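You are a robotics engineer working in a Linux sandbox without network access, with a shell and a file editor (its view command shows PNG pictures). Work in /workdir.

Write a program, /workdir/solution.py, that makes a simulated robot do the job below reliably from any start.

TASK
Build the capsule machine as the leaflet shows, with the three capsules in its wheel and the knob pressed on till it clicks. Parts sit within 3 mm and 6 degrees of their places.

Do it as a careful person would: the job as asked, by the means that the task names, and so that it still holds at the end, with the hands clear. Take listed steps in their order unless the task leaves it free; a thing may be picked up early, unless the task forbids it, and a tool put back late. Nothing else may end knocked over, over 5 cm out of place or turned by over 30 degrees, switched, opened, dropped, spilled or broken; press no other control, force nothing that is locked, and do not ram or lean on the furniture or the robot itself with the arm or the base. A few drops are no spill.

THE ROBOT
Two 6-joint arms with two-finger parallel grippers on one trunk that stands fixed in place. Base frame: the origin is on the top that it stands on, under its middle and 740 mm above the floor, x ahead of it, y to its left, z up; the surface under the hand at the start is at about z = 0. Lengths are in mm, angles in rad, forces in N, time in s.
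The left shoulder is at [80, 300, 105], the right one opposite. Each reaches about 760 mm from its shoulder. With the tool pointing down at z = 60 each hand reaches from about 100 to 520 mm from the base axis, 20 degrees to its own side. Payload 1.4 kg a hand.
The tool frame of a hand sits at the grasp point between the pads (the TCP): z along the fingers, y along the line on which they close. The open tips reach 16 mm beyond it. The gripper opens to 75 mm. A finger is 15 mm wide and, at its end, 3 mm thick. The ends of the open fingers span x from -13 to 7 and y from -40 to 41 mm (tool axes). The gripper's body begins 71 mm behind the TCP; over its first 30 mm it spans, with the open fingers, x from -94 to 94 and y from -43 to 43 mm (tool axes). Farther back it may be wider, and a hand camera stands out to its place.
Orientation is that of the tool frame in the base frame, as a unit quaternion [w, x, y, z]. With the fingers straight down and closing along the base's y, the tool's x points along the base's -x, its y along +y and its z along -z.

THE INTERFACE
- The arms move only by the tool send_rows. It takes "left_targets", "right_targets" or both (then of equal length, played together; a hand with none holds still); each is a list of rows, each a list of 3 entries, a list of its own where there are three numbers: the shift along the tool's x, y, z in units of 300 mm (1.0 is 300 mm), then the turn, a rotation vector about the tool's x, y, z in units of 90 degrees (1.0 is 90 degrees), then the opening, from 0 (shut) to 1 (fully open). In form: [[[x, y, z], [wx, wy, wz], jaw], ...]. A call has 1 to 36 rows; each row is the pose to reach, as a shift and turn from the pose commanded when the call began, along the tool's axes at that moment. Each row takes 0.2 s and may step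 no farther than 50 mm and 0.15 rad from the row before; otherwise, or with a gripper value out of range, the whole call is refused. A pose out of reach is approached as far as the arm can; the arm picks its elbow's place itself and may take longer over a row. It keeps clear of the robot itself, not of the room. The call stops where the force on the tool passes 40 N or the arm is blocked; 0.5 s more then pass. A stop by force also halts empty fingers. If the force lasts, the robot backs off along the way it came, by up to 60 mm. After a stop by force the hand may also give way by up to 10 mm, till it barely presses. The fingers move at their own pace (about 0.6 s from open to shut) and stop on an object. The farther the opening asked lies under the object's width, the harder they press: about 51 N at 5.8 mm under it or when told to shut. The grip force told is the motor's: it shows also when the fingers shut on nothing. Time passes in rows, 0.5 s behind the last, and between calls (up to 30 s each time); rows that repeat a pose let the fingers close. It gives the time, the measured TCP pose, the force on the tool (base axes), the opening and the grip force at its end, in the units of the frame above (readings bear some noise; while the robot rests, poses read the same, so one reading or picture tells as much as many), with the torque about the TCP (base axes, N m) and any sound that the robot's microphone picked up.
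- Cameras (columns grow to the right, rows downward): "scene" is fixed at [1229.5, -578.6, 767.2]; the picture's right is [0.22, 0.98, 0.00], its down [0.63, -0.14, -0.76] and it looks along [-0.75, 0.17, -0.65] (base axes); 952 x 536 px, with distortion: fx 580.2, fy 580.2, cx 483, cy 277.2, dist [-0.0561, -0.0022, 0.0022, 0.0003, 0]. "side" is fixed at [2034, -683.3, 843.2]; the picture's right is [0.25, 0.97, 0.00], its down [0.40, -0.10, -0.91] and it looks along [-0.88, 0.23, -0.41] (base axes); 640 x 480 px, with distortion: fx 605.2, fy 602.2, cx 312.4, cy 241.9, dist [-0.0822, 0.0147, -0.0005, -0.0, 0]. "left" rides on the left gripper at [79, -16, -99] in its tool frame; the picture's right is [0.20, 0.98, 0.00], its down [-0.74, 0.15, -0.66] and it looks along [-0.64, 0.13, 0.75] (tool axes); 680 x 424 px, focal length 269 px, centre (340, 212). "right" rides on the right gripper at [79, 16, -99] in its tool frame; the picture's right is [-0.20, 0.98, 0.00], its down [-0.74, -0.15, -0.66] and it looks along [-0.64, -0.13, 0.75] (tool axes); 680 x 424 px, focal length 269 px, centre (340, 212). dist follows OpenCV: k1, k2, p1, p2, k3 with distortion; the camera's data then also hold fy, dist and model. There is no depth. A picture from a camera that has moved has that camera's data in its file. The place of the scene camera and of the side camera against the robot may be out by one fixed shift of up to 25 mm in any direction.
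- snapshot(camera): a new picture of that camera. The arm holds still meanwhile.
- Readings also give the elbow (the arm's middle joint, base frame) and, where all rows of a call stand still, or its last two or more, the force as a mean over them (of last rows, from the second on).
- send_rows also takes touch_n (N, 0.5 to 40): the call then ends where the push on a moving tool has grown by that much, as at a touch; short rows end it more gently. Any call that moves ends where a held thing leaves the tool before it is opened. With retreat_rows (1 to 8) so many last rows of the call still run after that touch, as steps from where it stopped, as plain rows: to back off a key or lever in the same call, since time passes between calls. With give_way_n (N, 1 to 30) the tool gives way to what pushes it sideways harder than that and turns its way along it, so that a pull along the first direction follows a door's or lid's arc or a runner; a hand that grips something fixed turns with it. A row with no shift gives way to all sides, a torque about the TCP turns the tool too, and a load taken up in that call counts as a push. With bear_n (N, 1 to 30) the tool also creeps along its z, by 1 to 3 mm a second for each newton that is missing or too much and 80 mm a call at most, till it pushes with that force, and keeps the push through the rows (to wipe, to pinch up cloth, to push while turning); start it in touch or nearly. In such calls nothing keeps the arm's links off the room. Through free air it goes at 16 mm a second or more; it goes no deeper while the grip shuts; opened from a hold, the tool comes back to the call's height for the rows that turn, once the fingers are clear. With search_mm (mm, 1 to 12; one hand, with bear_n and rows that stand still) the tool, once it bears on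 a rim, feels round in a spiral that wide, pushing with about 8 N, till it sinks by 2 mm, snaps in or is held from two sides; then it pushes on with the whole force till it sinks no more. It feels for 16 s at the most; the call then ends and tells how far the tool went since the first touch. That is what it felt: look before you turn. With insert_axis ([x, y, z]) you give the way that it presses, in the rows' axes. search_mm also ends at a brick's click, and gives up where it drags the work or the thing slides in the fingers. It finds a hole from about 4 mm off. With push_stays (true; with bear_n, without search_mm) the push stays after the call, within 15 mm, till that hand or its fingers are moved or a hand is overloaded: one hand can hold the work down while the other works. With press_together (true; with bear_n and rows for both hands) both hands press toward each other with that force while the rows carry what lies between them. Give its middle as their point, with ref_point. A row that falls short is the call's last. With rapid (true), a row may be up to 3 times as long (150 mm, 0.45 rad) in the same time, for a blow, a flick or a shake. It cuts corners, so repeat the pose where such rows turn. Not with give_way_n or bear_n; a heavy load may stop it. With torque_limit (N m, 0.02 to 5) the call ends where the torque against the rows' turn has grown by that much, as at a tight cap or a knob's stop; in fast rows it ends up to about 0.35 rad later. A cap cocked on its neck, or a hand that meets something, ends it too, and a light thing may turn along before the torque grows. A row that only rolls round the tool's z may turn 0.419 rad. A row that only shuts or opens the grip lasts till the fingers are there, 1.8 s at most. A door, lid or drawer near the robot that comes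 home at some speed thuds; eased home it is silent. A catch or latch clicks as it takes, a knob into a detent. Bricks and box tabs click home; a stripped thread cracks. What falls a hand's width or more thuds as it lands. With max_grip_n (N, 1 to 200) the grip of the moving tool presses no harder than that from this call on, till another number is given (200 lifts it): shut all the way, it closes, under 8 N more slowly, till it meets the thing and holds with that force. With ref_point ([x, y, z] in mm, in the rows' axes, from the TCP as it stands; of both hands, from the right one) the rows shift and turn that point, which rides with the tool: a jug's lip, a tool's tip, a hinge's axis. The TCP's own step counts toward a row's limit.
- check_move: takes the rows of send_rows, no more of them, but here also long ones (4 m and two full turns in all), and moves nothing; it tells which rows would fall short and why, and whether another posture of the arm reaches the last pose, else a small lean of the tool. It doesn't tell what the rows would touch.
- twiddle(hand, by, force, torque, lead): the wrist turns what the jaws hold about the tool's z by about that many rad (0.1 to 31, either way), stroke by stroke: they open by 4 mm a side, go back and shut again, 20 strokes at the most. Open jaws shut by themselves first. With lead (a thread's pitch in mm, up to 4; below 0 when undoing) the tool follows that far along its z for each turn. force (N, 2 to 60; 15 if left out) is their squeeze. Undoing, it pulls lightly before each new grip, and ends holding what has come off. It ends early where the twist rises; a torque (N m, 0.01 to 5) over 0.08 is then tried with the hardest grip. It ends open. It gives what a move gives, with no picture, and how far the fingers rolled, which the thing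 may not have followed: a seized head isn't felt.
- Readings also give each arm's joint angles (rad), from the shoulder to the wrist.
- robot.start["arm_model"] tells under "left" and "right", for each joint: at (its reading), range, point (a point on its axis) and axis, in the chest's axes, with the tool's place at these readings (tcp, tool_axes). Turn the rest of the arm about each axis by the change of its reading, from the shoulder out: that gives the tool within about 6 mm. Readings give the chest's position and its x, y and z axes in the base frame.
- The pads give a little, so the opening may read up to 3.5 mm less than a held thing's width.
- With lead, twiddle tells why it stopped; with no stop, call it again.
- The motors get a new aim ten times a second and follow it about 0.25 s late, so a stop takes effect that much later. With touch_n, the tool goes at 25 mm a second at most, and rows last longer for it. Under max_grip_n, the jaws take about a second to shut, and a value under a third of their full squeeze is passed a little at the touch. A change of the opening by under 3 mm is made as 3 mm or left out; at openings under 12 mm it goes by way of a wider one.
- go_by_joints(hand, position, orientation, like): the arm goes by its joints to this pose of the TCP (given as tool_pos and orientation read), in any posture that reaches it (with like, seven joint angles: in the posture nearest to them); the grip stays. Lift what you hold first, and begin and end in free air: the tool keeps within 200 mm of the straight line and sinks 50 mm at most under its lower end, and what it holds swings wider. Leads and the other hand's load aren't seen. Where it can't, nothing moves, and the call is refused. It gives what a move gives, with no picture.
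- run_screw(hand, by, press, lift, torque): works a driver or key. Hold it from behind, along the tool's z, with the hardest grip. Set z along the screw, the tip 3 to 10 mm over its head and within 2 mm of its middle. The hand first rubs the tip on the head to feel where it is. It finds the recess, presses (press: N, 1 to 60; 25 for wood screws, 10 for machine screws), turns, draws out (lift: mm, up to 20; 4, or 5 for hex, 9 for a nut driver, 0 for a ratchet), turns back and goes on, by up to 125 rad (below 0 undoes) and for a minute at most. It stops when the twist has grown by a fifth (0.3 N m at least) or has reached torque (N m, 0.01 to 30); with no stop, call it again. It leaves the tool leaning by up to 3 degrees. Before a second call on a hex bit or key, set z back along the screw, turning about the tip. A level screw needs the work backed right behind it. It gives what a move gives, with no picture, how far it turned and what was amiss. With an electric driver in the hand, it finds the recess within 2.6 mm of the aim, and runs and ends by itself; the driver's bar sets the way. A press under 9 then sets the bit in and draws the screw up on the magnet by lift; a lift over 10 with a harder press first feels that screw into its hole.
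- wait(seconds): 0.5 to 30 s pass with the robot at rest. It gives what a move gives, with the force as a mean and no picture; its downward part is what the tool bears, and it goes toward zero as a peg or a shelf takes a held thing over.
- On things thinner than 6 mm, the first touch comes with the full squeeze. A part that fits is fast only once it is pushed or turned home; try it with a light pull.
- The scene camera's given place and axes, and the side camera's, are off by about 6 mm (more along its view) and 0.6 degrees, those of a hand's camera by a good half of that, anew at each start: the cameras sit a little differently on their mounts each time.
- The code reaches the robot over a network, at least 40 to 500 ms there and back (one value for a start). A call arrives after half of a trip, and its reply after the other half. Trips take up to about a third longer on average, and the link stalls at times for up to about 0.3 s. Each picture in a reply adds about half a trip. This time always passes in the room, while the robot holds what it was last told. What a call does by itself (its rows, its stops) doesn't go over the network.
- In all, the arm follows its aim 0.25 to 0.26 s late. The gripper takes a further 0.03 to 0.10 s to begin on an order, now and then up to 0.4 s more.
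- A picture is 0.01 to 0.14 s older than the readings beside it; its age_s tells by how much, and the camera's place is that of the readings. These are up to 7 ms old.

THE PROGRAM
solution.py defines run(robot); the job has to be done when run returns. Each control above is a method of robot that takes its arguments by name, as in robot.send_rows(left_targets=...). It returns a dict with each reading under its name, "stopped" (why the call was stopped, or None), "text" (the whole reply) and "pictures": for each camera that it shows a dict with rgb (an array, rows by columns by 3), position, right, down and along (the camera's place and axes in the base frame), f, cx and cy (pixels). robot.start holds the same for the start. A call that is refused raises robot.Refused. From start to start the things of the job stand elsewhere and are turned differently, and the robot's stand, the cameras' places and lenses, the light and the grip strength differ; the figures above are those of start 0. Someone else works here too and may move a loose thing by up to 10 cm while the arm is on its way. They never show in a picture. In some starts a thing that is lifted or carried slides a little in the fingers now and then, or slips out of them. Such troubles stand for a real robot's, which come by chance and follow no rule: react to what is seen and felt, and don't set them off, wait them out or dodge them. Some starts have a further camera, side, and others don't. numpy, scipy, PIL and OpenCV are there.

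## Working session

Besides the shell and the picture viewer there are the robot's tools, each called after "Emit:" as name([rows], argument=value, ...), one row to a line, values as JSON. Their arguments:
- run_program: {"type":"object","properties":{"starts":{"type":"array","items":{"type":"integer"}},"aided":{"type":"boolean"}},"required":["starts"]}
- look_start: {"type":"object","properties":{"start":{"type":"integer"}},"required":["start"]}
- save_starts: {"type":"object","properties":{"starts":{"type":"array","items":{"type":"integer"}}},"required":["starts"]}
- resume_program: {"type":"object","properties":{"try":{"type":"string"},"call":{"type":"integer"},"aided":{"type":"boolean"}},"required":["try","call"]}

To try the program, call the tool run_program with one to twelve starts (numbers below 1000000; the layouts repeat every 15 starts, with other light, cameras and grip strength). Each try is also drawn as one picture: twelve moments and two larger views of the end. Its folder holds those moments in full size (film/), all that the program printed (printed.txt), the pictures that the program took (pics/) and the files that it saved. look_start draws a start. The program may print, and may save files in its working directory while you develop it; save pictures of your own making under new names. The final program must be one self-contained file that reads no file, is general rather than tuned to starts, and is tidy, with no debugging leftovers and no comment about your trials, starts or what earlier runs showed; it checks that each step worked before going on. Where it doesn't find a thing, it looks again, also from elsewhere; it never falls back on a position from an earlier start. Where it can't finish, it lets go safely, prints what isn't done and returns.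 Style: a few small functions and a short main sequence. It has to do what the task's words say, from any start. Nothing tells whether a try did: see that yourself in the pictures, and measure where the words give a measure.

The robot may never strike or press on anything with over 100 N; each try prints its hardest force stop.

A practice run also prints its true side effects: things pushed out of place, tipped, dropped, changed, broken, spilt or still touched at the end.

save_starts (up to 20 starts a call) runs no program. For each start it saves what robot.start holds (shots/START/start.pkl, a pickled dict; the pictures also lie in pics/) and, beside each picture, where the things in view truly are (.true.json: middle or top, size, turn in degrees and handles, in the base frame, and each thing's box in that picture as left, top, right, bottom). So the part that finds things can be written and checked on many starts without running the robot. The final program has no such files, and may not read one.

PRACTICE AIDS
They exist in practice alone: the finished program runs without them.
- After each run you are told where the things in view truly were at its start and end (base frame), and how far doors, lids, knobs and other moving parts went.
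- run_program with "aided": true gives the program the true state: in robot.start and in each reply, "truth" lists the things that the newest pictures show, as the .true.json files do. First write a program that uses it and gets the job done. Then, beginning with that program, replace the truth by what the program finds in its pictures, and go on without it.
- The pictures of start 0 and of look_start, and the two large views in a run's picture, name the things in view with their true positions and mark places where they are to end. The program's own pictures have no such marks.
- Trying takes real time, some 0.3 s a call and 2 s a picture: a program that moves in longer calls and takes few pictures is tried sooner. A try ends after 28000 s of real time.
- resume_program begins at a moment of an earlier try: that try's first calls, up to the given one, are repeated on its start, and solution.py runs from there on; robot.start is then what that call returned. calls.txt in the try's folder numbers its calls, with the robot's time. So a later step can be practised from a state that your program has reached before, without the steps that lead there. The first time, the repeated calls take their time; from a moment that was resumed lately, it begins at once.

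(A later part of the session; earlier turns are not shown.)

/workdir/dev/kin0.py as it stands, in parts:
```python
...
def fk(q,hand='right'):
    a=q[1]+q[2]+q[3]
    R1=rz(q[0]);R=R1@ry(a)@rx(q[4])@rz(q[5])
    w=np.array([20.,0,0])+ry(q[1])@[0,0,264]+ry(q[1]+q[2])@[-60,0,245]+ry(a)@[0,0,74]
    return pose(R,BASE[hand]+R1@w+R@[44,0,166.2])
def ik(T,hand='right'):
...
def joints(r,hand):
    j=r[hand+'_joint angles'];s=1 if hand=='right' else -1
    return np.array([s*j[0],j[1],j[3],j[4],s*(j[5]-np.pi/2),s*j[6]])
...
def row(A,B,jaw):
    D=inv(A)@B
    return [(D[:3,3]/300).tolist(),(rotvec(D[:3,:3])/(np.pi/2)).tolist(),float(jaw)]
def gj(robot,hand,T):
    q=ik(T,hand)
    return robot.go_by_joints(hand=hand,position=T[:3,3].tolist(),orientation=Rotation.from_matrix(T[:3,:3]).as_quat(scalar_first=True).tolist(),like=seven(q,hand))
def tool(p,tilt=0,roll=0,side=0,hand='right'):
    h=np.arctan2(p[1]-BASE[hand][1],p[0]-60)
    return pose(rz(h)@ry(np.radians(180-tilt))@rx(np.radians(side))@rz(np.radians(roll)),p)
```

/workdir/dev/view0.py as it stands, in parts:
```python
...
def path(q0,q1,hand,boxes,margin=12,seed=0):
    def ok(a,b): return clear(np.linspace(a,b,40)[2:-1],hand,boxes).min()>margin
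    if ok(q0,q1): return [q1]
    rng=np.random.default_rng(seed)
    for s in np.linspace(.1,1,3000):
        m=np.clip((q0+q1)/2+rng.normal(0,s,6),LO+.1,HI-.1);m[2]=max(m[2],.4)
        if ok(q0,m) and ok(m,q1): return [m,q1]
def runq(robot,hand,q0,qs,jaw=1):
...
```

View /workdir/tmp/a.png

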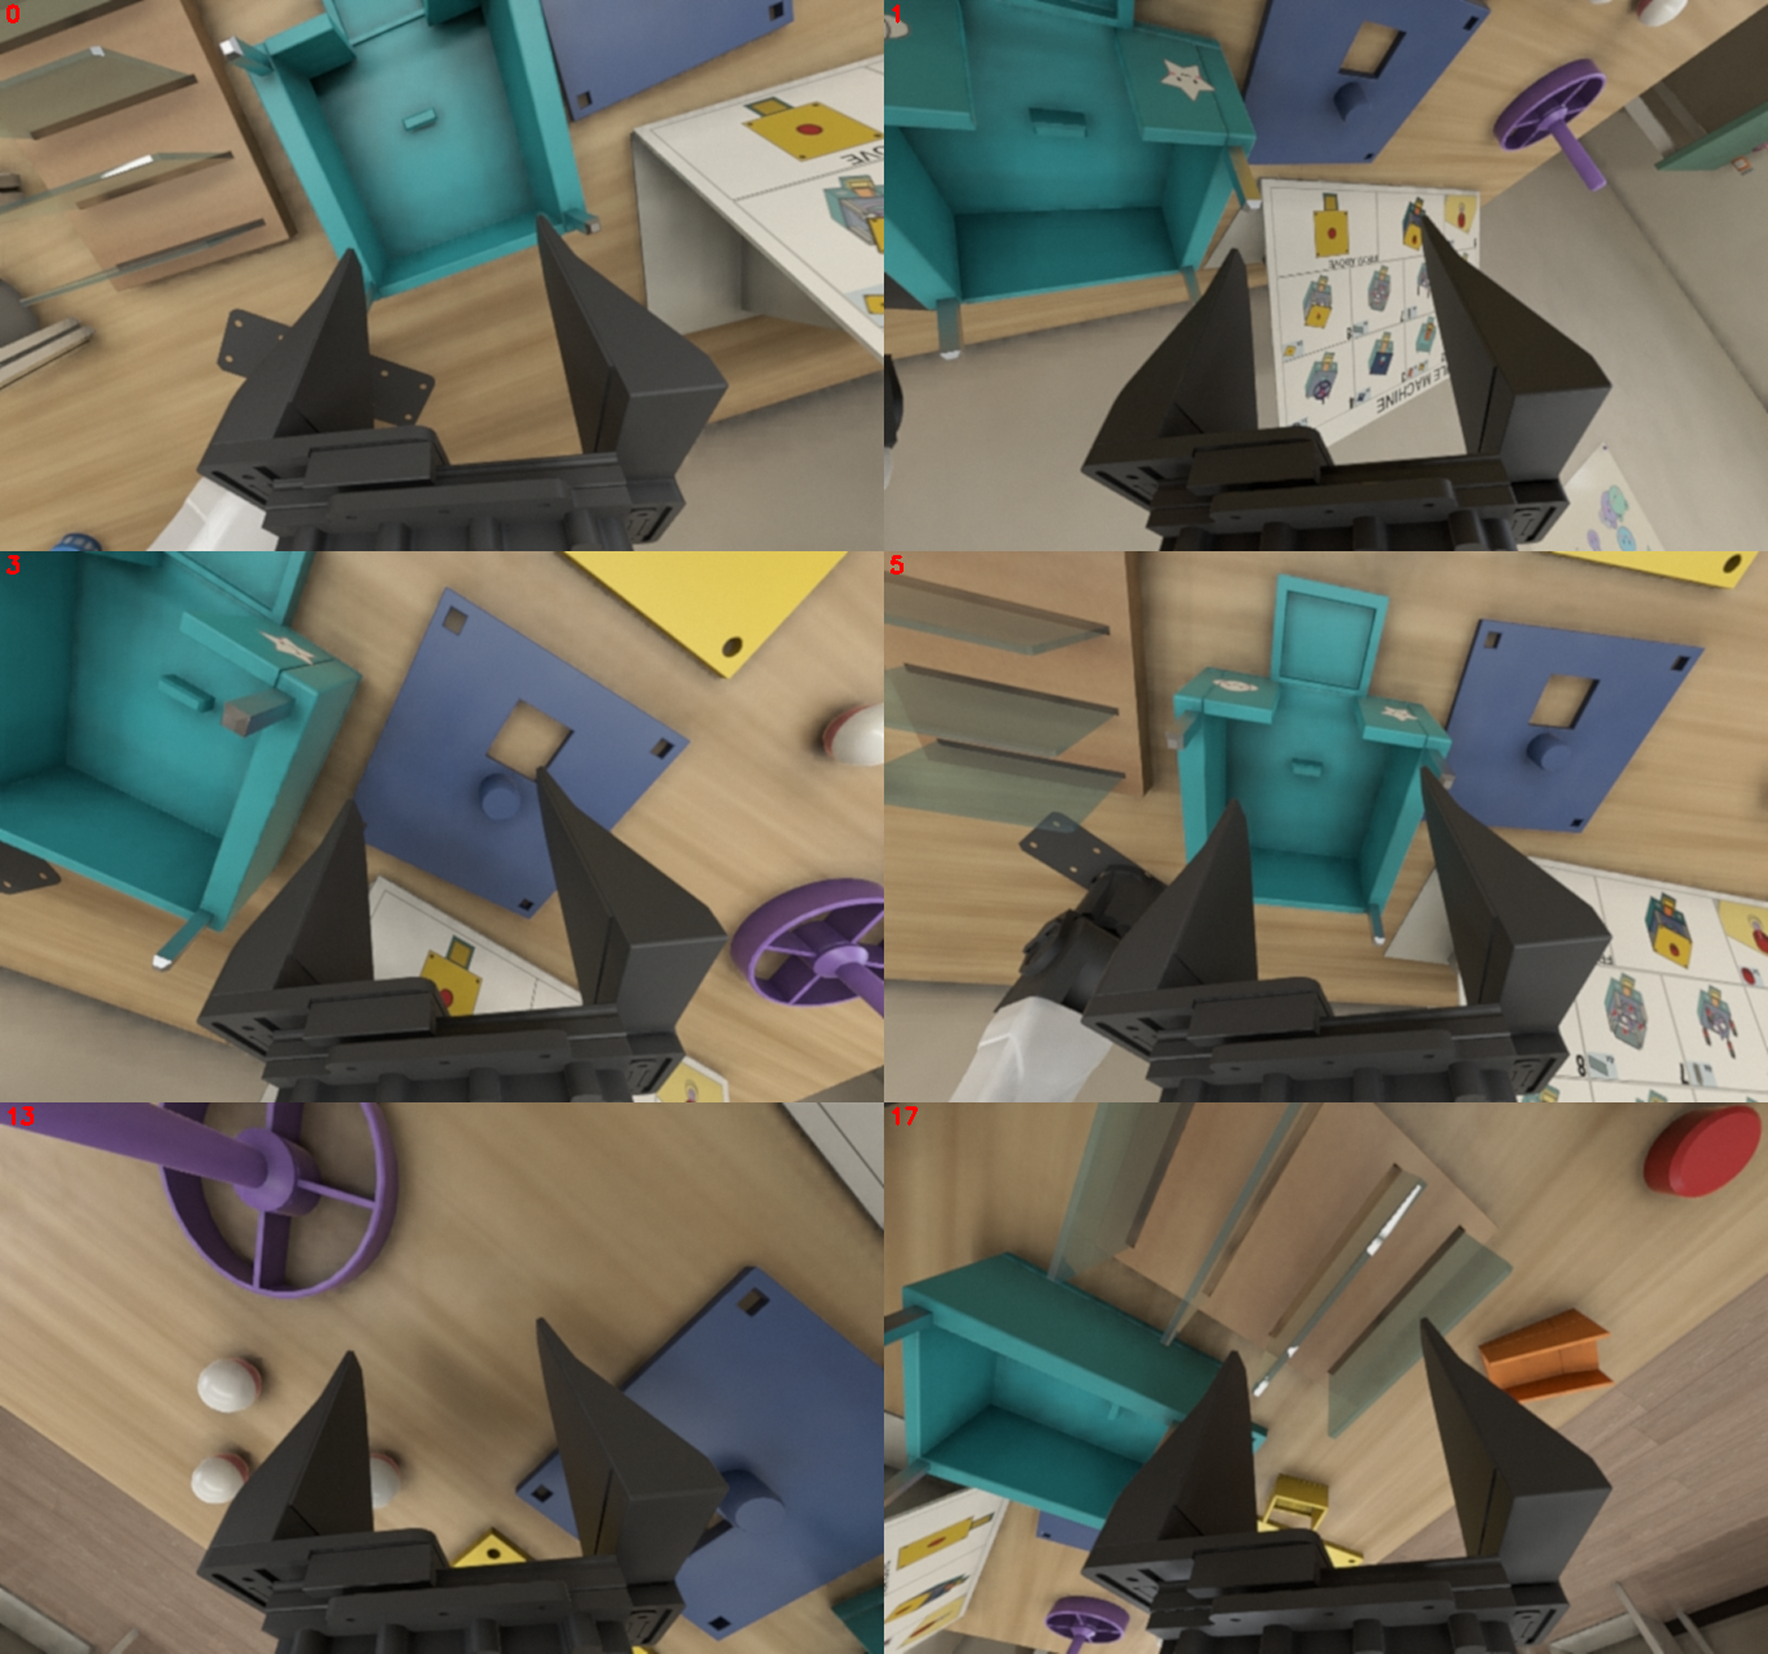

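```bash
cd /workdir; cat dev/e3.py; cat dev/an4.py dev/an5.py; cat runs/005_start9/calls.txt | head -20; python - <<'E'
import pickle,numpy as np
exec(open('dev/kin0.py').read())
L=pickle.load(open('runs/005_start9/log.pkl','rb'))
print(len(L),[type(x) for x in L[0]])
E
```

```text
import pickle,time
def run(robot):
    t0=time.time();log=[];h='right'
    T=tool([340,-300,175],20);r=gj(robot,h,T);C=[ik(T)]
    def cmd(qs,tag,jaw=1,**k):
        A=fk(C[0]);r=robot.send_rows(right_targets=[row(A,fk(q),jaw) for q in qs],**k);C[0]=qs[-1]
        r.pop('truth',None);log.append((tag,qs[-1],r));
        if r['stopped']: print(tag,r['stopped'])
        return r
    rng=np.random.default_rng(0)
    for T in(tool([340,-280,190],30,20,10),tool([450,-250,200],35,-50,-25),tool([250,-250,200],30,0,0)):
        q0=ik(T);runq(robot,h,C[0],[q0]);C[0]=q0
        s=np.array([1,-1,1,-1,1,-1])
        for a in [0,.5,1,1.5,2,2.5,3,3.2,3.4,3,2.5,2,1.5,1,.5,0,-.2,-.4,-1]: cmd([q0+np.radians(a)*s],'ramp')
        r=robot.wait(seconds=3);log.append(('wait',C[0],r))
        for i in range(25): cmd([q0+np.radians(rng.normal(0,1.2,6))]*2,'rand')
    # press on the bare table with shut fingers
    T=tool([440,-70,150],25);runq(robot,h,C[0],[ik(T)],0);T2=tool([440,-70,30],25);runq(robot,h,ik(T),[ik(T2)],0);C[0]=ik(T2)
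    for z in range(24,-60,-6):
        r=cmd([ik(tool([440,-70,z],25))]*2,'press',0);print(z,r['right_tool_pos'],r['right_ft_force'],r['right_wrist_torque'])
        if r['stopped']: print(r['text']);break
    r=robot.send_rows(right_targets=[[[0,0,-.15],[0,0,0],0],[[0,0,-.3],[0,0,0],0],[[0,0,-.45],[0,0,0],0]]);print(r['right_tool_pos'])
    r=gj(robot,h,T2);print(r['right_tool_pos'])
    ax=(T2[:3,:3].T@[0,0,-1]).tolist()
    r=robot.send_rows(right_targets=[[(np.array(ax)*k*5/300).tolist(),[0,0,0],0] for k in range(1,12)],touch_n=4);print([l for l in r['text'].split('\n') if 'left' not in l and 'chest' not in l])
    try:
        r=robot.send_rows(right_targets=[[[0,0,0],[0,0,0],0]]*20,bear_n=25,insert_axis=ax);print([l for l in r['text'].split('\n') if 'left' not in l and 'chest' not in l])
        r=robot.wait(seconds=1);print(r['right_tool_pos'],r['right_ft_force'])
    except robot.Refused as e: print(e)
    r=robot.send_rows(right_targets=[[[0,0,-.15],[0,0,0],0]]);print(r['right_tool_pos'])
    pickle.dump(log,open('log.pkl','wb'));print(time.time()-t0)
exec(open('ba0.py').read())
out=[];S=[0,1,2,7,8,9,11,12,13]
for s in S:
    pic=pickle.load(open(f'../shots/{s}/start.pkl','rb'))['pictures']['scene']
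    X,Y=np.meshgrid(np.arange(-400,1160,2.5),np.arange(450,-1050,-2.5))
    u=project(pic,apply(inv(campose(pic)),np.dstack([X,Y,0*X])))
    im=cv2.remap(pic['rgb'][...,::-1].copy(),u.astype(np.float32),None,cv2.INTER_LINEAR)
    for x in range(-400,1200,200): cv2.line(im,(int((x+400)/2.5),0),(int((x+400)/2.5),600),(255,255,255) if x==0 else (90,90,90))
    for y in range(-1000,500,200): cv2.line(im,(0,int((450-y)/2.5)),(640,int((450-y)/2.5)),(255,255,255) if y==0 else (90,90,90))
    out.append(im)
mont(out,3,'../tmp/a.png',.9,S)
exec(open('kin0.py').read());exec(open('view0.py').read())
from scipy.optimize import minimize
def pts(w):
    P=[[x,s*(w/2+y),z,1.5] for s in(-1,1) for x0,x1,z,t in((-6,6.5,15,3),(-24,10,-12,6),(-55,14,-56,20),(-94,15,-68,20),(-94,15,-78,20)) for x in(x0,x1) for y in(0,t)]
    P=np.array(P);P[P[:,2]<-20,3]=6
    return np.vstack([P,[[x,y,-95,6] for x in(-80,-5) for y in(-48,48)],[[82,16,-103,20]],[[-44,0,-130,36]]])
def best(zc,w,ymax,cz=9,N=40):
    P=pts(w);rng=np.random.default_rng(0);B=None
    def con(x):
        T=fk(np.r_[0,x[:5]]);c=T[:3,:3]@[x[5],0,x[6]]+T[:3,3];z=P[:,:3]@T[2,:3]+T[2,3]
        return np.r_[z-P[:,3],(ymax-abs(T[2,1]))*100,.3-abs(c[2]-zc)]
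    def f(x): T=fk(np.r_[0,x[:5]]);c=T[:3,:3]@[x[5],0,x[6]]+T[:3,3];return -np.hypot(*(c-BASE['right'])[:2])/10
    for i in range(N):
        x0=np.r_[1.2,.5,.6,rng.uniform(-.8,.8),rng.uniform(-2,2),0,0]
        s=minimize(f,x0,constraints=dict(type='ineq',fun=con),bounds=list(zip(LO[1:]+.03,HI[1:]-.03))[:1]+[(.33,3)]+list(zip(LO[3:]+.03,HI[3:]-.03))+[(-6,3),(-10,cz)],method='SLSQP')
        if con(s.x).min()>-.2 and (B is None or s.fun<B.fun): B=s
    T=fk(np.r_[0,B.x[:5]]);print(zc,w,ymax,round(-B.fun*10),np.degrees(B.x[:5]).round(0),B.x[5:],T[2,:3])
for ym in(.02,.2,.35,.5): best(15,46,ym)
best(100,40,.02,6);best(108,40,.02,6)
1 1.2 s go_by_joints
2 3.7 s send_rows
3 4.6 s send_rows
4 5.5 s send_rows
5 6.4 s send_rows
6 7.3 s send_rows
7 8.2 s send_rows
8 9.2 s send_rows
9 10.1 s send_rows
10 11.0 s send_rows
11 11.9 s send_rows
12 12.7 s send_rows
13 13.6 s send_rows
14 14.5 s send_rows
15 15.4 s send_rows
16 16.2 s send_rows
17 17.1 s send_rows
18 18.0 s send_rows
19 18.9 s send_rows
20 19.9 s send_rows
149 [<class 'str'>, <class 'numpy.ndarray'>, <class 'dict'>]
```

```bash
cd /workdir; python - <<'E'
import pickle,numpy as np
exec(open('dev/kin0.py').read())
L=pickle.load(open('runs/005_start9/log.pkl','rb'))
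qp=None;cp=None
for t,c,r in L[:46]:
    q=joints(r,'right')
    if qp is not None: print(t,'dc',np.degrees(c-cp).round(1),'dq',np.degrees(q-qp).round(2),'lag',np.degrees(c-q).round(2))
    qp,cp=q,c
for t,c,r in L[-15:]:
    q=joints(r,'right');print(t,'lag',np.degrees(c-q).round(2),r['right_tool_pos'],r['right_ft_force'])
E
cat > dev/e4.py <<'E'
import pickle,time,os
def run(robot):
    t0=time.time();log=[];h='left'
    print('cpu',os.cpu_count(),os.getcwd(),os.path.exists('/workdir/dev/geo.py'),time.time())
    t=time.process_time();A=np.random.rand(600,600);[A@A for i in range(20)];print('mat',time.process_time()-t)
    t=time.process_time();sum(i*i for i in range(3000000));print('py',time.process_time()-t)
    T=tool([400,300,220],30,hand=h);r=gj(robot,h,T);C=[ik(T,h)]
    def cmd(qs,tag,jaw=1,**k):
        A=fk(C[0],h);r=robot.send_rows(left_targets=[row(A,fk(q,h),jaw) for q in qs],**k);C[0]=qs[-1]
        r.pop('truth',None);log.append((tag,qs[-1],r));
        if r['stopped']: print(tag,r['stopped'])
        return joints(r,h)
    rng=np.random.default_rng(0);d=np.radians([.27,.6,.9,1,.7,.6])
    for p,tl,ro,si in(([400,300,200],30,20,10),([340,360,150],20,-50,-15)):
        T=tool(p,tl,ro,si,h);q0=ik(T,h);runq(robot,h,C[0],[q0]);C[0]=q0
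        for i in range(5):
            q1=q0+np.radians(rng.normal(0,1.5,6));cmd([q1],'move')
            cmd([q1+d*a*(-1)**k for k,a in enumerate(np.linspace(1.9,.8,10))]+[q1],'dither')
        for i in range(5):
            q1=q0+np.radians(rng.normal(0,1.5,6));cmd([q1],'move')
            cmd([q1+d*a*(-1)**k for k,a in enumerate(np.linspace(1.6,.7,8)) for j in(0,1)]+[q1],'dither2')
        s=np.array([1,-1,1,-1,1,-1])
        for a in np.r_[-2,-1,0:2:.15]: cmd([q0+np.radians(a)*s+d*s],'ramp')
    pickle.dump(log,open('log.pkl','wb'));print('end',time.time()-t0,time.time())
E
cat dev/kin0.py dev/view0.py dev/e4.py > solution.py
```

```text
ramp dc [ 0.5 -0.5  0.5 -0.5  0.5 -0.5] dq [ 0.69 -0.46  0.57 -0.52  0.8  -0.06] lag [ 0.24 -1.    0.94 -1.07  0.62  0.03]
ramp dc [ 0.5 -0.5  0.5 -0.5  0.5 -0.5] dq [ 0.52 -0.52  0.52 -0.63  0.29  0.  ] lag [ 0.22 -0.99  0.92 -0.94  0.83 -0.47]
ramp dc [ 0.5 -0.5  0.5 -0.5  0.5 -0.5] dq [ 0.4  -0.69  0.63 -0.46  0.34 -0.34] lag [ 0.32 -0.8   0.79 -0.98  0.99 -0.63]
ramp dc [ 0.5 -0.5  0.5 -0.5  0.5 -0.5] dq [ 0.57 -0.34  0.4  -0.52  0.8  -0.46] lag [ 0.25 -0.95  0.89 -0.96  0.69 -0.67]
ramp dc [ 0.5 -0.5  0.5 -0.5  0.5 -0.5] dq [ 0.23 -0.74  0.57 -0.52  0.29 -0.52] lag [ 0.52 -0.71  0.82 -0.95  0.9  -0.65]
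ramp dc [ 0.5 -0.5  0.5 -0.5  0.5 -0.5] dq [ 0.8  -0.63  0.57 -0.4   0.69 -0.52] lag [ 0.22 -0.58  0.75 -1.05  0.72 -0.64]
ramp dc [ 0.2 -0.2  0.2 -0.2  0.2 -0.2] dq [ 0.17  0.    0.   -0.06  0.29 -0.06] lag [ 0.24 -0.78  0.95 -1.19  0.63 -0.78]
ramp dc [ 0.2 -0.2  0.2 -0.2  0.2 -0.2] dq [ 0.23  0.    0.23 -0.23  0.34 -0.11] lag [ 0.21 -0.98  0.92 -1.16  0.48 -0.87]
ramp dc [-0.4  0.4 -0.4  0.4 -0.4  0.4] dq [ 0.    0.    0.    0.    0.06 -0.11] lag [-0.19 -0.58  0.52 -0.76  0.03 -0.35]
ramp dc [-0.5  0.5 -0.5  0.5 -0.5  0.5] dq [-0.29  0.   -0.11  0.   -0.06  0.11] lag [-0.4  -0.08  0.13 -0.26 -0.42  0.03]
ramp dc [-0.5  0.5 -0.5  0.5 -0.5  0.5] dq [-0.63  0.11  0.    0.11 -0.34  0.11] lag [-0.27  0.31 -0.37  0.13 -0.57  0.42]
ramp dc [-0.5  0.5 -0.5  0.5 -0.5  0.5] dq [-0.29  0.17  0.    0.   -0.17  0.4 ] lag [-0.48  0.63 -0.87  0.63 -0.9   0.52]
ramp dc [-0.5  0.5 -0.5  0.5 -0.5  0.5] dq [-0.8   0.63 -0.4   0.29 -0.92  0.29] lag [-0.18  0.5  -0.97  0.84 -0.48  0.73]
ramp dc [-0.5  0.5 -0.5  0.5 -0.5  0.5] dq [-0.4   0.17 -0.17  0.29 -0.29  0.4 ] lag [-0.28  0.83 -1.3   1.05 -0.7   0.83]
ramp dc [-0.5  0.5 -0.5  0.5 -0.5  0.5] dq [-0.8   0.63 -0.69  0.63 -0.8   0.46] lag [ 0.02  0.7  -1.11  0.92 -0.39  0.87]
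ramp dc [-0.2  0.2 -0.2  0.2 -0.2  0.2] dq [ 0.    0.29  0.    0.   -0.23  0.34] lag [-0.18  0.62 -1.31  1.12 -0.37  0.73]
ramp dc [-0.2  0.2 -0.2  0.2 -0.2  0.2] dq [-0.52  0.11 -0.11  0.17 -0.34  0.06] lag [ 0.14  0.7  -1.39  1.15 -0.22  0.87]
ramp dc [-0.6  0.6 -0.6  0.6 -0.6  0.6] dq [-0.11  0.8  -0.8   0.69  0.    0.74] lag [-0.35  0.5  -1.19  1.06 -0.82  0.73]
wait dc [0. 0. 0. 0. 0. 0.] dq [0.   0.   0.   0.   0.   0.29] lag [-0.35  0.5  -1.19  1.06 -0.82  0.44]
rand dc [ 1.2 -1.2  1.8 -0.9  0.4 -0.6] dq [ 0.34 -0.23  0.4  -0.06 -0.11 -0.11] lag [ 0.46 -0.43  0.18  0.25 -0.35 -0.01]
rand dc [ 1.4  1.3 -1.6 -1.6 -0.1 -0.4] dq [ 1.38  0.29 -0.52 -0.23 -0.11 -0.11] lag [ 0.5   0.58 -0.92 -1.17 -0.34 -0.28]
rand dc [-4.4 -1.4 -0.7  0.6  0.1 -0.4] dq [-3.9  -0.06 -0.4  -0.11  0.   -0.4 ] lag [ 0.04 -0.76 -1.17 -0.42 -0.25 -0.31]
rand dc [ 3.3  1.5  1.3  2.5 -0.1  0.8] dq [ 2.98  0.17  0.    1.15 -0.11 -0.06] lag [ 0.34  0.58  0.17  0.96 -0.28  0.55]
rand dc [ 0.6 -1.1 -0.7 -2.7  0.2 -0.2] dq [ 0.8  -0.11  0.   -1.03  0.    0.  ] lag [ 0.13 -0.45 -0.57 -0.76 -0.03  0.39]
rand dc [-2.3 -0.4  0.7  1.8  0.8  0.2] dq [-1.2  -0.29  0.11  0.    0.52  0.57] lag [-0.96 -0.52  0.02  1.    0.26 -0.02]
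rand dc [ 0.4  0.1  1.1  1.1 -1.8  1.4] dq [ 0.    0.    0.29  1.6  -0.8   1.09] lag [-0.53 -0.43  0.86  0.54 -0.7   0.28]
rand dc [ 2.4  1.1 -0.6 -2.2  3.3  0.5] dq [ 1.6   0.29 -0.11 -0.52  1.72  0.52] lag [ 0.26  0.38  0.35 -1.12  0.84  0.3 ]
rand dc [ 0.5  0.6  0.1 -1.1 -1.8 -1.6] dq [ 0.8   0.52  0.   -1.26 -0.4  -0.4 ] lag [ 0.01  0.5   0.47 -0.93 -0.51 -0.86]
rand dc [-3.7 -1.1  0.1  2.3 -1.4 -1.6] dq [-3.5   0.    0.11  0.29 -1.32 -1.89] lag [-0.21 -0.6   0.44  1.07 -0.61 -0.55]
rand dc [ 1.  -1.9  1.6 -1.4  1.8  0.5] dq [ 0.69 -1.89  1.6  -0.23  0.8   0.  ] lag [ 0.13 -0.59  0.41 -0.13  0.4  -0.07]
rand dc [ 2.4  3.  -1.3 -2.  -0.3  1.1] dq [ 2.81  1.89 -0.17 -1.38 -0.11  0.92] lag [-0.25  0.51 -0.75 -0.81  0.18  0.14]
rand dc [-0.7 -2.3  1.4  1.1 -0.9  0.3] dq [-0.46 -0.92  0.06 -0.17 -0.06  0.06] lag [-0.49 -0.9   0.62  0.43 -0.62  0.39]
rand dc [-1.1  3.1 -2.   0.8  0.3 -2.4] dq [-1.55  1.95 -0.29  0.46  0.   -1.6 ] lag [-0.09  0.3  -1.05  0.79 -0.27 -0.44]
rand dc [-1.6 -1.6  0.5  2.3 -0.5  3.3] dq [-1.26 -0.63  0.11  2.12 -0.11  2.12] lag [-0.42 -0.72 -0.7   0.99 -0.61  0.78]
rand dc [ 1.2  1.1 -1.2 -2.4  1.2 -0.8] dq [ 0.57  0.11 -0.69 -0.63  0.11  0.11] lag [ 0.19  0.3  -1.23 -0.82  0.48 -0.13]
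rand dc [ 0.5 -2.6 -1.1 -0.8  0.3 -0.1] dq [ 0.63 -1.89 -1.43 -0.57  0.06 -0.11] lag [ 0.1  -0.4  -0.88 -1.05  0.72 -0.06]
rand dc [-0.4 -0.6  2.7  0.1 -1.5 -0.4] dq [-0.23 -0.4   1.43 -0.23 -0.17  0.  ] lag [-0.06 -0.59  0.34 -0.67 -0.56 -0.5 ]
rand dc [-2.5  1.8 -1.7  1.7  0.8 -0.5] dq [-1.89  0.4  -0.23  0.11  0.17 -0.4 ] lag [-0.67  0.76 -1.18  0.88  0.03 -0.61]
rand dc [ 3.5 -1.4  2.4  0.7  1.1  1.2] dq [2.81 0.   0.52 1.09 0.52 0.4 ] lag [ 0.05 -0.61  0.71  0.53  0.62  0.15]
rand dc [ 0.1  1.9 -1.6 -2.6 -1.2 -2.3] dq [ 0.    0.86 -0.23 -0.8  -0.23 -1.38] lag [ 0.17  0.45 -0.67 -1.25 -0.33 -0.8 ]
rand dc [-2.7 -0.7 -0.8  0.5 -1.1  1.2] dq [-2.23 -0.06 -0.46 -0.17 -0.69  0.06] lag [-0.25 -0.19 -0.99 -0.6  -0.73  0.39]
rand dc [2.1 1.3 0.7 2.5 2.9 1.1] dq [ 1.43  0.29 -0.11  0.8   1.32  0.92] lag [ 0.45  0.8  -0.21  1.08  0.89  0.53]
rand dc [-3.3 -0.1  0.4 -0.7 -1.2 -0.9] dq [-2.58  0.17  0.    0.11  0.   -0.11] lag [-0.24  0.52  0.22  0.23 -0.35 -0.27]
rand dc [ 3.2 -1.9 -2.7 -0.6 -1.4  0.8] dq [ 2.86 -0.97 -1.2  -0.23 -0.97  0.34] lag [ 0.12 -0.42 -1.27 -0.18 -0.79  0.22]
ramp dc [ -7.6  19.  -13.2  -5.6 -39.6 -80.9] dq [ -7.22  17.59 -13.29  -4.87 -39.65 -79.81] lag [-0.3   0.98 -1.13 -0.89 -0.77 -0.88]
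rand lag [-0.58  0.23 -1.09 -0.29  0.09 -1.34] [247.9, -244.9, 193.3] [-0.8, -1.3, -1.7]
press lag [ 0.07  0.91  0.87 -0.96 -0.41 -0.57] [442.2, -70.4, 34.1] [0.7, -0.8, 0.6]
press lag [ 0.07  0.87  0.87 -0.98 -0.41 -0.57] [442.1, -70.1, 27.7] [-1.5, 0.4, 1.4]
press lag [ 0.07  0.98  0.83 -0.99 -0.41 -0.57] [442.3, -70.4, 22.3] [0.3, 0.3, 0.7]
press lag [ 0.07  0.88  0.93 -0.99 -0.53 -0.57] [442.5, -70.0, 16.1] [0.1, -0.5, 1.2]
press lag [ 0.07  1.38  0.82 -1.38 -0.41 -0.57] [442.2, -70.7, 12.7] [-2.8, -0.5, 6.7]
press lag [ 0.07  1.9   1.49 -2.57 -0.41 -0.57] [442.1, -70.6, 12.6] [-0.5, -2.1, 7.8]
press lag [ 0.07  2.45  2.07 -3.7  -0.53 -0.57] [442.0, -70.4, 12.4] [-1.4, -1.7, 12.5]
press lag [ 0.07  3.3   2.04 -4.13 -0.53 -0.57] [441.6, -70.6, 12.2] [-2.7, -2.6, 13.7]
press lag [ 0.07  3.9   2.61 -5.24 -0.53 -0.57] [441.6, -70.5, 12.0] [-4.1, -3.8, 17.7]
press lag [ 0.07  4.52  2.98 -6.16 -0.53 -0.57] [441.5, -70.5, 11.8] [-6.0, -4.4, 19.4]
press lag [ 0.07  5.44  2.97 -6.74 -0.53 -0.57] [441.5, -70.8, 11.5] [-7.2, -5.0, 21.5]
press lag [ 0.07  6.22  3.16 -7.53 -0.53 -0.57] [441.5, -70.8, 11.3] [-8.1, -4.9, 24.3]
press lag [ 0.07  7.02  3.26 -8.26 -0.53 -0.57] [441.4, -70.9, 11.0] [-9.5, -7.1, 27.3]
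press lag [ 0.07  7.44  3.28 -8.93 -0.53 -0.57] [440.7, -71.4, 6.8] [-10.7, -6.8, 28.4]
```

Emit:
run_program(starts=[0,1,2,4], aided=true)

```text
start 0: the program crashed; ended at 6 s after 4 calls; force stops 0; side effects: none; picture: runs/006_start0/film.png
truly, at the start (base frame, mm): machine housing middle [387.0, -268.0, 54.0], turned 128.0 degrees; capsule ramp middle [225.0, 69.0, 20.0], turned 54.0 degrees; catch cup middle [462.0, -70.0, 14.0], turned 179.0 degrees; deck plate middle [480.0, -472.0, 14.0], turned 147.0 degrees; dosing wheel middle [656.0, -582.0, 59.0], turned -69.0 degrees; prize capsule middle [792.0, -395.0, 15.0], turned -92.0 degrees; prize capsule middle [710.0, -485.0, 15.0], turned -36.0 degrees; prize capsule middle [793.0, -553.0, 15.0], turned 169.0 degrees; grooved post middle [133.0, -150.0, 47.0], turned 100.0 degrees; window pane middle [337.0, -57.0, 52.0], turned 134.0 degrees; grooved post middle [141.0, 37.0, 47.0], turned 122.0 degrees; window pane middle [301.0, -92.0, 52.0], turned 134.0 degrees; grooved post middle [62.0, -103.0, 47.0], turned 127.0 degrees; window pane middle [266.0, -127.0, 52.0], turned 134.0 degrees; grooved post middle [216.0, -16.0, 47.0], turned 140.0 degrees; window pane middle [230.0, -161.0, 52.0], turned 134.0 degrees
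truly, at the end (base frame, mm): machine housing middle [387.0, -268.0, 54.0], turned 128.0 degrees; capsule ramp middle [225.0, 69.0, 20.0], turned 54.0 degrees; catch cup middle [462.0, -70.0, 14.0], turned 179.0 degrees; deck plate middle [480.0, -472.0, 14.0], turned 147.0 degrees; dosing wheel middle [656.0, -582.0, 59.0], turned -69.0 degrees; prize capsule middle [792.0, -395.0, 15.0], turned -92.0 degrees; prize capsule middle [710.0, -485.0, 15.0], turned -36.0 degrees; prize capsule middle [793.0, -553.0, 15.0], turned 169.0 degrees; grooved post middle [133.0, -150.0, 47.0], turned 100.0 degrees; window pane middle [337.0, -57.0, 52.0], turned 134.0 degrees; grooved post middle [141.0, 37.0, 47.0], turned 122.0 degrees; window pane middle [301.0, -92.0, 52.0], turned 134.0 degrees; grooved post middle [62.0, -103.0, 47.0], turned 127.0 degrees; window pane middle [266.0, -127.0, 52.0], turned 134.0 degrees; grooved post middle [216.0, -16.0, 47.0], turned 140.0 degrees; window pane middle [230.0, -161.0, 52.0], turned 134.0 degrees
cpu 2 /workdir/runs/006_start0 True 1798911113.3364682
mat 0.29268046700000006
py 0.23451585200000014
Traceback (most recent call last):
  File "solution.py", line 125, in run
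    cmd([q1+d*a*(-1)**k for k,a in enumerate(np.linspace(1.9,.8,10))]+[q1],'dither')
    ~~~^^^^^^^^^^^^^^^^^^^^^^^^^^^^^^^^^^^^^^^^^^^^^^^^^^^^^^^^^^^^^^^^^^^^^^^^^^^^^
  File "solution.py", line 116, in cmd
    A=fk(C[0],h);r=robot.send_rows(left_targets=[row(A,fk(q,h),jaw) for q in qs],**k);C[0]=qs[-1]
                   ~~~~~~~~~~~~~~~^^^^^^^^^^^^^^^^^^^^^^^^^^^^^^^^^^^^^^^^^^^^^^^^^^^
Refused: row 2 steps farther than a row can; nothing moved

start 1: the program crashed; ended at 6 s after 4 calls; force stops 0; side effects: none; picture: runs/006_start1/film.png
truly, at the start (base frame, mm): machine housing middle [354.0, -309.0, 54.0], turned -48.0 degrees; capsule ramp middle [519.0, -171.0, 20.0], turned 91.0 degrees; catch cup middle [354.0, -2.0, 14.0], turned -57.0 degrees; deck plate middle [491.0, -435.0, 14.0], turned 137.0 degrees; dosing wheel middle [617.0, -591.0, 59.0], turned 167.0 degrees; prize capsule middle [705.0, -500.0, 15.0], turned -63.0 degrees; prize capsule middle [775.0, -555.0, 15.0], turned -97.0 degrees; prize capsule middle [759.0, -465.0, 15.0], turned 114.0 degrees; grooved post middle [239.0, 66.0, 47.0], turned 145.0 degrees; window pane middle [259.0, -117.0, 52.0], turned 144.0 degrees; grooved post middle [134.0, 56.0, 47.0], turned 135.0 degrees; window pane middle [229.0, -157.0, 52.0], turned 144.0 degrees; grooved post middle [66.0, -135.0, 47.0], turned 117.0 degrees; window pane middle [199.0, -197.0, 52.0], turned 144.0 degrees; grooved post middle [-7.0, -126.0, 47.0], turned 132.0 degrees; window pane middle [169.0, -238.0, 52.0], turned 144.0 degrees
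truly, at the end (base frame, mm): machine housing middle [354.0, -309.0, 54.0], turned -48.0 degrees; capsule ramp middle [519.0, -171.0, 20.0], turned 91.0 degrees; catch cup middle [354.0, -2.0, 14.0], turned -57.0 degrees; deck plate middle [491.0, -435.0, 14.0], turned 137.0 degrees; dosing wheel middle [617.0, -591.0, 59.0], turned 167.0 degrees; prize capsule middle [705.0, -500.0, 15.0], turned -63.0 degrees; prize capsule middle [775.0, -555.0, 15.0], turned -97.0 degrees; prize capsule middle [759.0, -465.0, 15.0], turned 114.0 degrees; grooved post middle [239.0, 66.0, 47.0], turned 145.0 degrees; window pane middle [259.0, -117.0, 52.0], turned 144.0 degrees; grooved post middle [134.0, 56.0, 47.0], turned 135.0 degrees; window pane middle [229.0, -157.0, 52.0], turned 144.0 degrees; grooved post middle [66.0, -135.0, 47.0], turned 117.0 degrees; window pane middle [199.0, -197.0, 52.0], turned 144.0 degrees; grooved post middle [-7.0, -126.0, 47.0], turned 132.0 degrees; window pane middle [169.0, -238.0, 52.0], turned 144.0 degrees
cpu 2 /workdir/runs/006_start1 True 1798911113.3213425
mat 0.2865873200000001
py 0.23674604999999993
Traceback (most recent call last):
  File "solution.py", line 125, in run
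    cmd([q1+d*a*(-1)**k for k,a in enumerate(np.linspace(1.9,.8,10))]+[q1],'dither')
    ~~~^^^^^^^^^^^^^^^^^^^^^^^^^^^^^^^^^^^^^^^^^^^^^^^^^^^^^^^^^^^^^^^^^^^^^^^^^^^^^
  File "solution.py", line 116, in cmd
    A=fk(C[0],h);r=robot.send_rows(left_targets=[row(A,fk(q,h),jaw) for q in qs],**k);C[0]=qs[-1]
                   ~~~~~~~~~~~~~~~^^^^^^^^^^^^^^^^^^^^^^^^^^^^^^^^^^^^^^^^^^^^^^^^^^^
Refused: row 2 steps farther than a row can; nothing moved

start 2: the program crashed; ended at 5 s after 4 calls; force stops 0; side effects: none; picture: runs/006_start2/film.png
truly, at the start (base frame, mm): machine housing middle [386.0, -255.0, 54.0], turned 133.0 degrees; capsule ramp middle [307.0, -19.0, 20.0], turned 142.0 degrees; catch cup middle [273.0, 64.0, 14.0], turned -92.0 degrees; deck plate middle [492.0, -480.0, 14.0], turned 49.0 degrees; dosing wheel middle [685.0, -668.0, 59.0], turned 43.0 degrees; prize capsule middle [700.0, -503.0, 15.0], turned 178.0 degrees; prize capsule middle [764.0, -571.0, 15.0], turned -140.0 degrees; prize capsule middle [764.0, -398.0, 15.0], turned -149.0 degrees; grooved post middle [203.0, 6.0, 47.0], turned 119.0 degrees; window pane middle [279.0, -95.0, 52.0], turned 135.0 degrees; grooved post middle [74.0, -118.0, 47.0], turned 147.0 degrees; window pane middle [244.0, -131.0, 52.0], turned 135.0 degrees; grooved post middle [151.0, -27.0, 47.0], turned 127.0 degrees; window pane middle [209.0, -166.0, 52.0], turned 135.0 degrees; grooved post middle [33.0, -181.0, 47.0], turned 124.0 degrees; window pane middle [173.0, -202.0, 52.0], turned 135.0 degrees
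truly, at the end (base frame, mm): machine housing middle [386.0, -255.0, 54.0], turned 133.0 degrees; capsule ramp middle [307.0, -19.0, 20.0], turned 142.0 degrees; catch cup middle [273.0, 64.0, 14.0], turned -92.0 degrees; deck plate middle [492.0, -480.0, 14.0], turned 49.0 degrees; dosing wheel middle [685.0, -668.0, 59.0], turned 43.0 degrees; prize capsule middle [700.0, -503.0, 15.0], turned 178.0 degrees; prize capsule middle [764.0, -571.0, 15.0], turned -140.0 degrees; prize capsule middle [764.0, -398.0, 15.0], turned -149.0 degrees; grooved post middle [203.0, 6.0, 47.0], turned 119.0 degrees; window pane middle [279.0, -95.0, 52.0], turned 135.0 degrees; grooved post middle [74.0, -118.0, 47.0], turned 147.0 degrees; window pane middle [244.0, -131.0, 52.0], turned 135.0 degrees; grooved post middle [151.0, -27.0, 47.0], turned 127.0 degrees; window pane middle [209.0, -166.0, 52.0], turned 135.0 degrees; grooved post middle [33.0, -181.0, 47.0], turned 124.0 degrees; window pane middle [173.0, -202.0, 52.0], turned 135.0 degrees
cpu 2 /workdir/runs/006_start2 True 1798911114.7324357
mat 0.29111188900000007
py 0.207569781
Traceback (most recent call last):
  File "solution.py", line 125, in run
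    cmd([q1+d*a*(-1)**k for k,a in enumerate(np.linspace(1.9,.8,10))]+[q1],'dither')
    ~~~^^^^^^^^^^^^^^^^^^^^^^^^^^^^^^^^^^^^^^^^^^^^^^^^^^^^^^^^^^^^^^^^^^^^^^^^^^^^^
  File "solution.py", line 116, in cmd
    A=fk(C[0],h);r=robot.send_rows(left_targets=[row(A,fk(q,h),jaw) for q in qs],**k);C[0]=qs[-1]
                   ~~~~~~~~~~~~~~~^^^^^^^^^^^^^^^^^^^^^^^^^^^^^^^^^^^^^^^^^^^^^^^^^^^
Refused: row 2 steps farther than a row can; nothing moved

start 4: the program crashed; ended at 5 s after 4 calls; force stops 0; side effects: none; picture: runs/006_start4/film.png
truly, at the start (base frame, mm): machine housing middle [405.0, -261.0, 54.0], turned 136.0 degrees; capsule ramp middle [377.0, -68.0, 20.0], turned -118.0 degrees; catch cup middle [522.0, -142.0, 14.0], turned -155.0 degrees; deck plate middle [488.0, -458.0, 14.0], turned -138.0 degrees; dosing wheel middle [593.0, -649.0, 59.0], turned -160.0 degrees; prize capsule middle [569.0, -191.0, 15.0], turned -135.0 degrees; prize capsule middle [664.0, -486.0, 15.0], turned -143.0 degrees; prize capsule middle [725.0, -429.0, 15.0], turned -152.0 degrees; grooved post middle [278.0, -46.0, 47.0], turned 95.0 degrees; window pane middle [264.0, -127.0, 52.0], turned 143.0 degrees; grooved post middle [96.0, 19.0, 47.0], turned 166.0 degrees; window pane middle [234.0, -166.0, 52.0], turned 143.0 degrees; grooved post middle [157.0, 0.0, 47.0], turned 152.0 degrees; window pane middle [204.0, -206.0, 52.0], turned 143.0 degrees; grooved post middle [110.0, -68.0, 47.0], turned 153.0 degrees; window pane middle [173.0, -246.0, 52.0], turned 143.0 degrees
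truly, at the end (base frame, mm): machine housing middle [405.0, -261.0, 54.0], turned 136.0 degrees; capsule ramp middle [377.0, -68.0, 20.0], turned -118.0 degrees; catch cup middle [522.0, -142.0, 14.0], turned -155.0 degrees; deck plate middle [488.0, -458.0, 14.0], turned -138.0 degrees; dosing wheel middle [593.0, -649.0, 59.0], turned -160.0 degrees; prize capsule middle [569.0, -191.0, 15.0], turned -135.0 degrees; prize capsule middle [664.0, -486.0, 15.0], turned -143.0 degrees; prize capsule middle [725.0, -429.0, 15.0], turned -152.0 degrees; grooved post middle [278.0, -46.0, 47.0], turned 95.0 degrees; window pane middle [264.0, -127.0, 52.0], turned 143.0 degrees; grooved post middle [96.0, 19.0, 47.0], turned 166.0 degrees; window pane middle [234.0, -166.0, 52.0], turned 143.0 degrees; grooved post middle [157.0, 0.0, 47.0], turned 152.0 degrees; window pane middle [204.0, -206.0, 52.0], turned 143.0 degrees; grooved post middle [110.0, -68.0, 47.0], turned 153.0 degrees; window pane middle [173.0, -246.0, 52.0], turned 143.0 degrees
cpu 2 /workdir/runs/006_start4 True 1798911114.9084551
mat 0.2920057490000001
py 0.17943215099999998
Traceback (most recent call last):
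  File "solution.py", line 125, in run
    cmd([q1+d*a*(-1)**k for k,a in enumerate(np.linspace(1.9,.8,10))]+[q1],'dither')
    ~~~^^^^^^^^^^^^^^^^^^^^^^^^^^^^^^^^^^^^^^^^^^^^^^^^^^^^^^^^^^^^^^^^^^^^^^^^^^^^^
  File "solution.py", line 116, in cmd
    A=fk(C[0],h);r=robot.send_rows(left_targets=[row(A,fk(q,h),jaw) for q in qs],**k);C[0]=qs[-1]
                   ~~~~~~~~~~~~~~~^^^^^^^^^^^^^^^^^^^^^^^^^^^^^^^^^^^^^^^^^^^^^^^^^^^
Refused: row 2 steps farther than a row can; nothing moved
```

```bash
cd /workdir; sed -i "s/q1+d\*a\*(-1)\*\*k/q1+d*a*(-1)**k*np.array([1,1,-1,1,1,-1])/g; s/np.linspace(1.9,.8,10)/np.linspace(1.8,.8,10)/" dev/e4.py; sed -i "/^    print('cpu'/d;/process_time/d" dev/e4.py; sed -i "s/print('end',time.time()-t0,time.time())/print('end',round(t0)%10000,round(time.time()-t0))/" dev/e4.py; cat dev/kin0.py dev/view0.py dev/e4.py > solution.py
```

```text
(no output)
```

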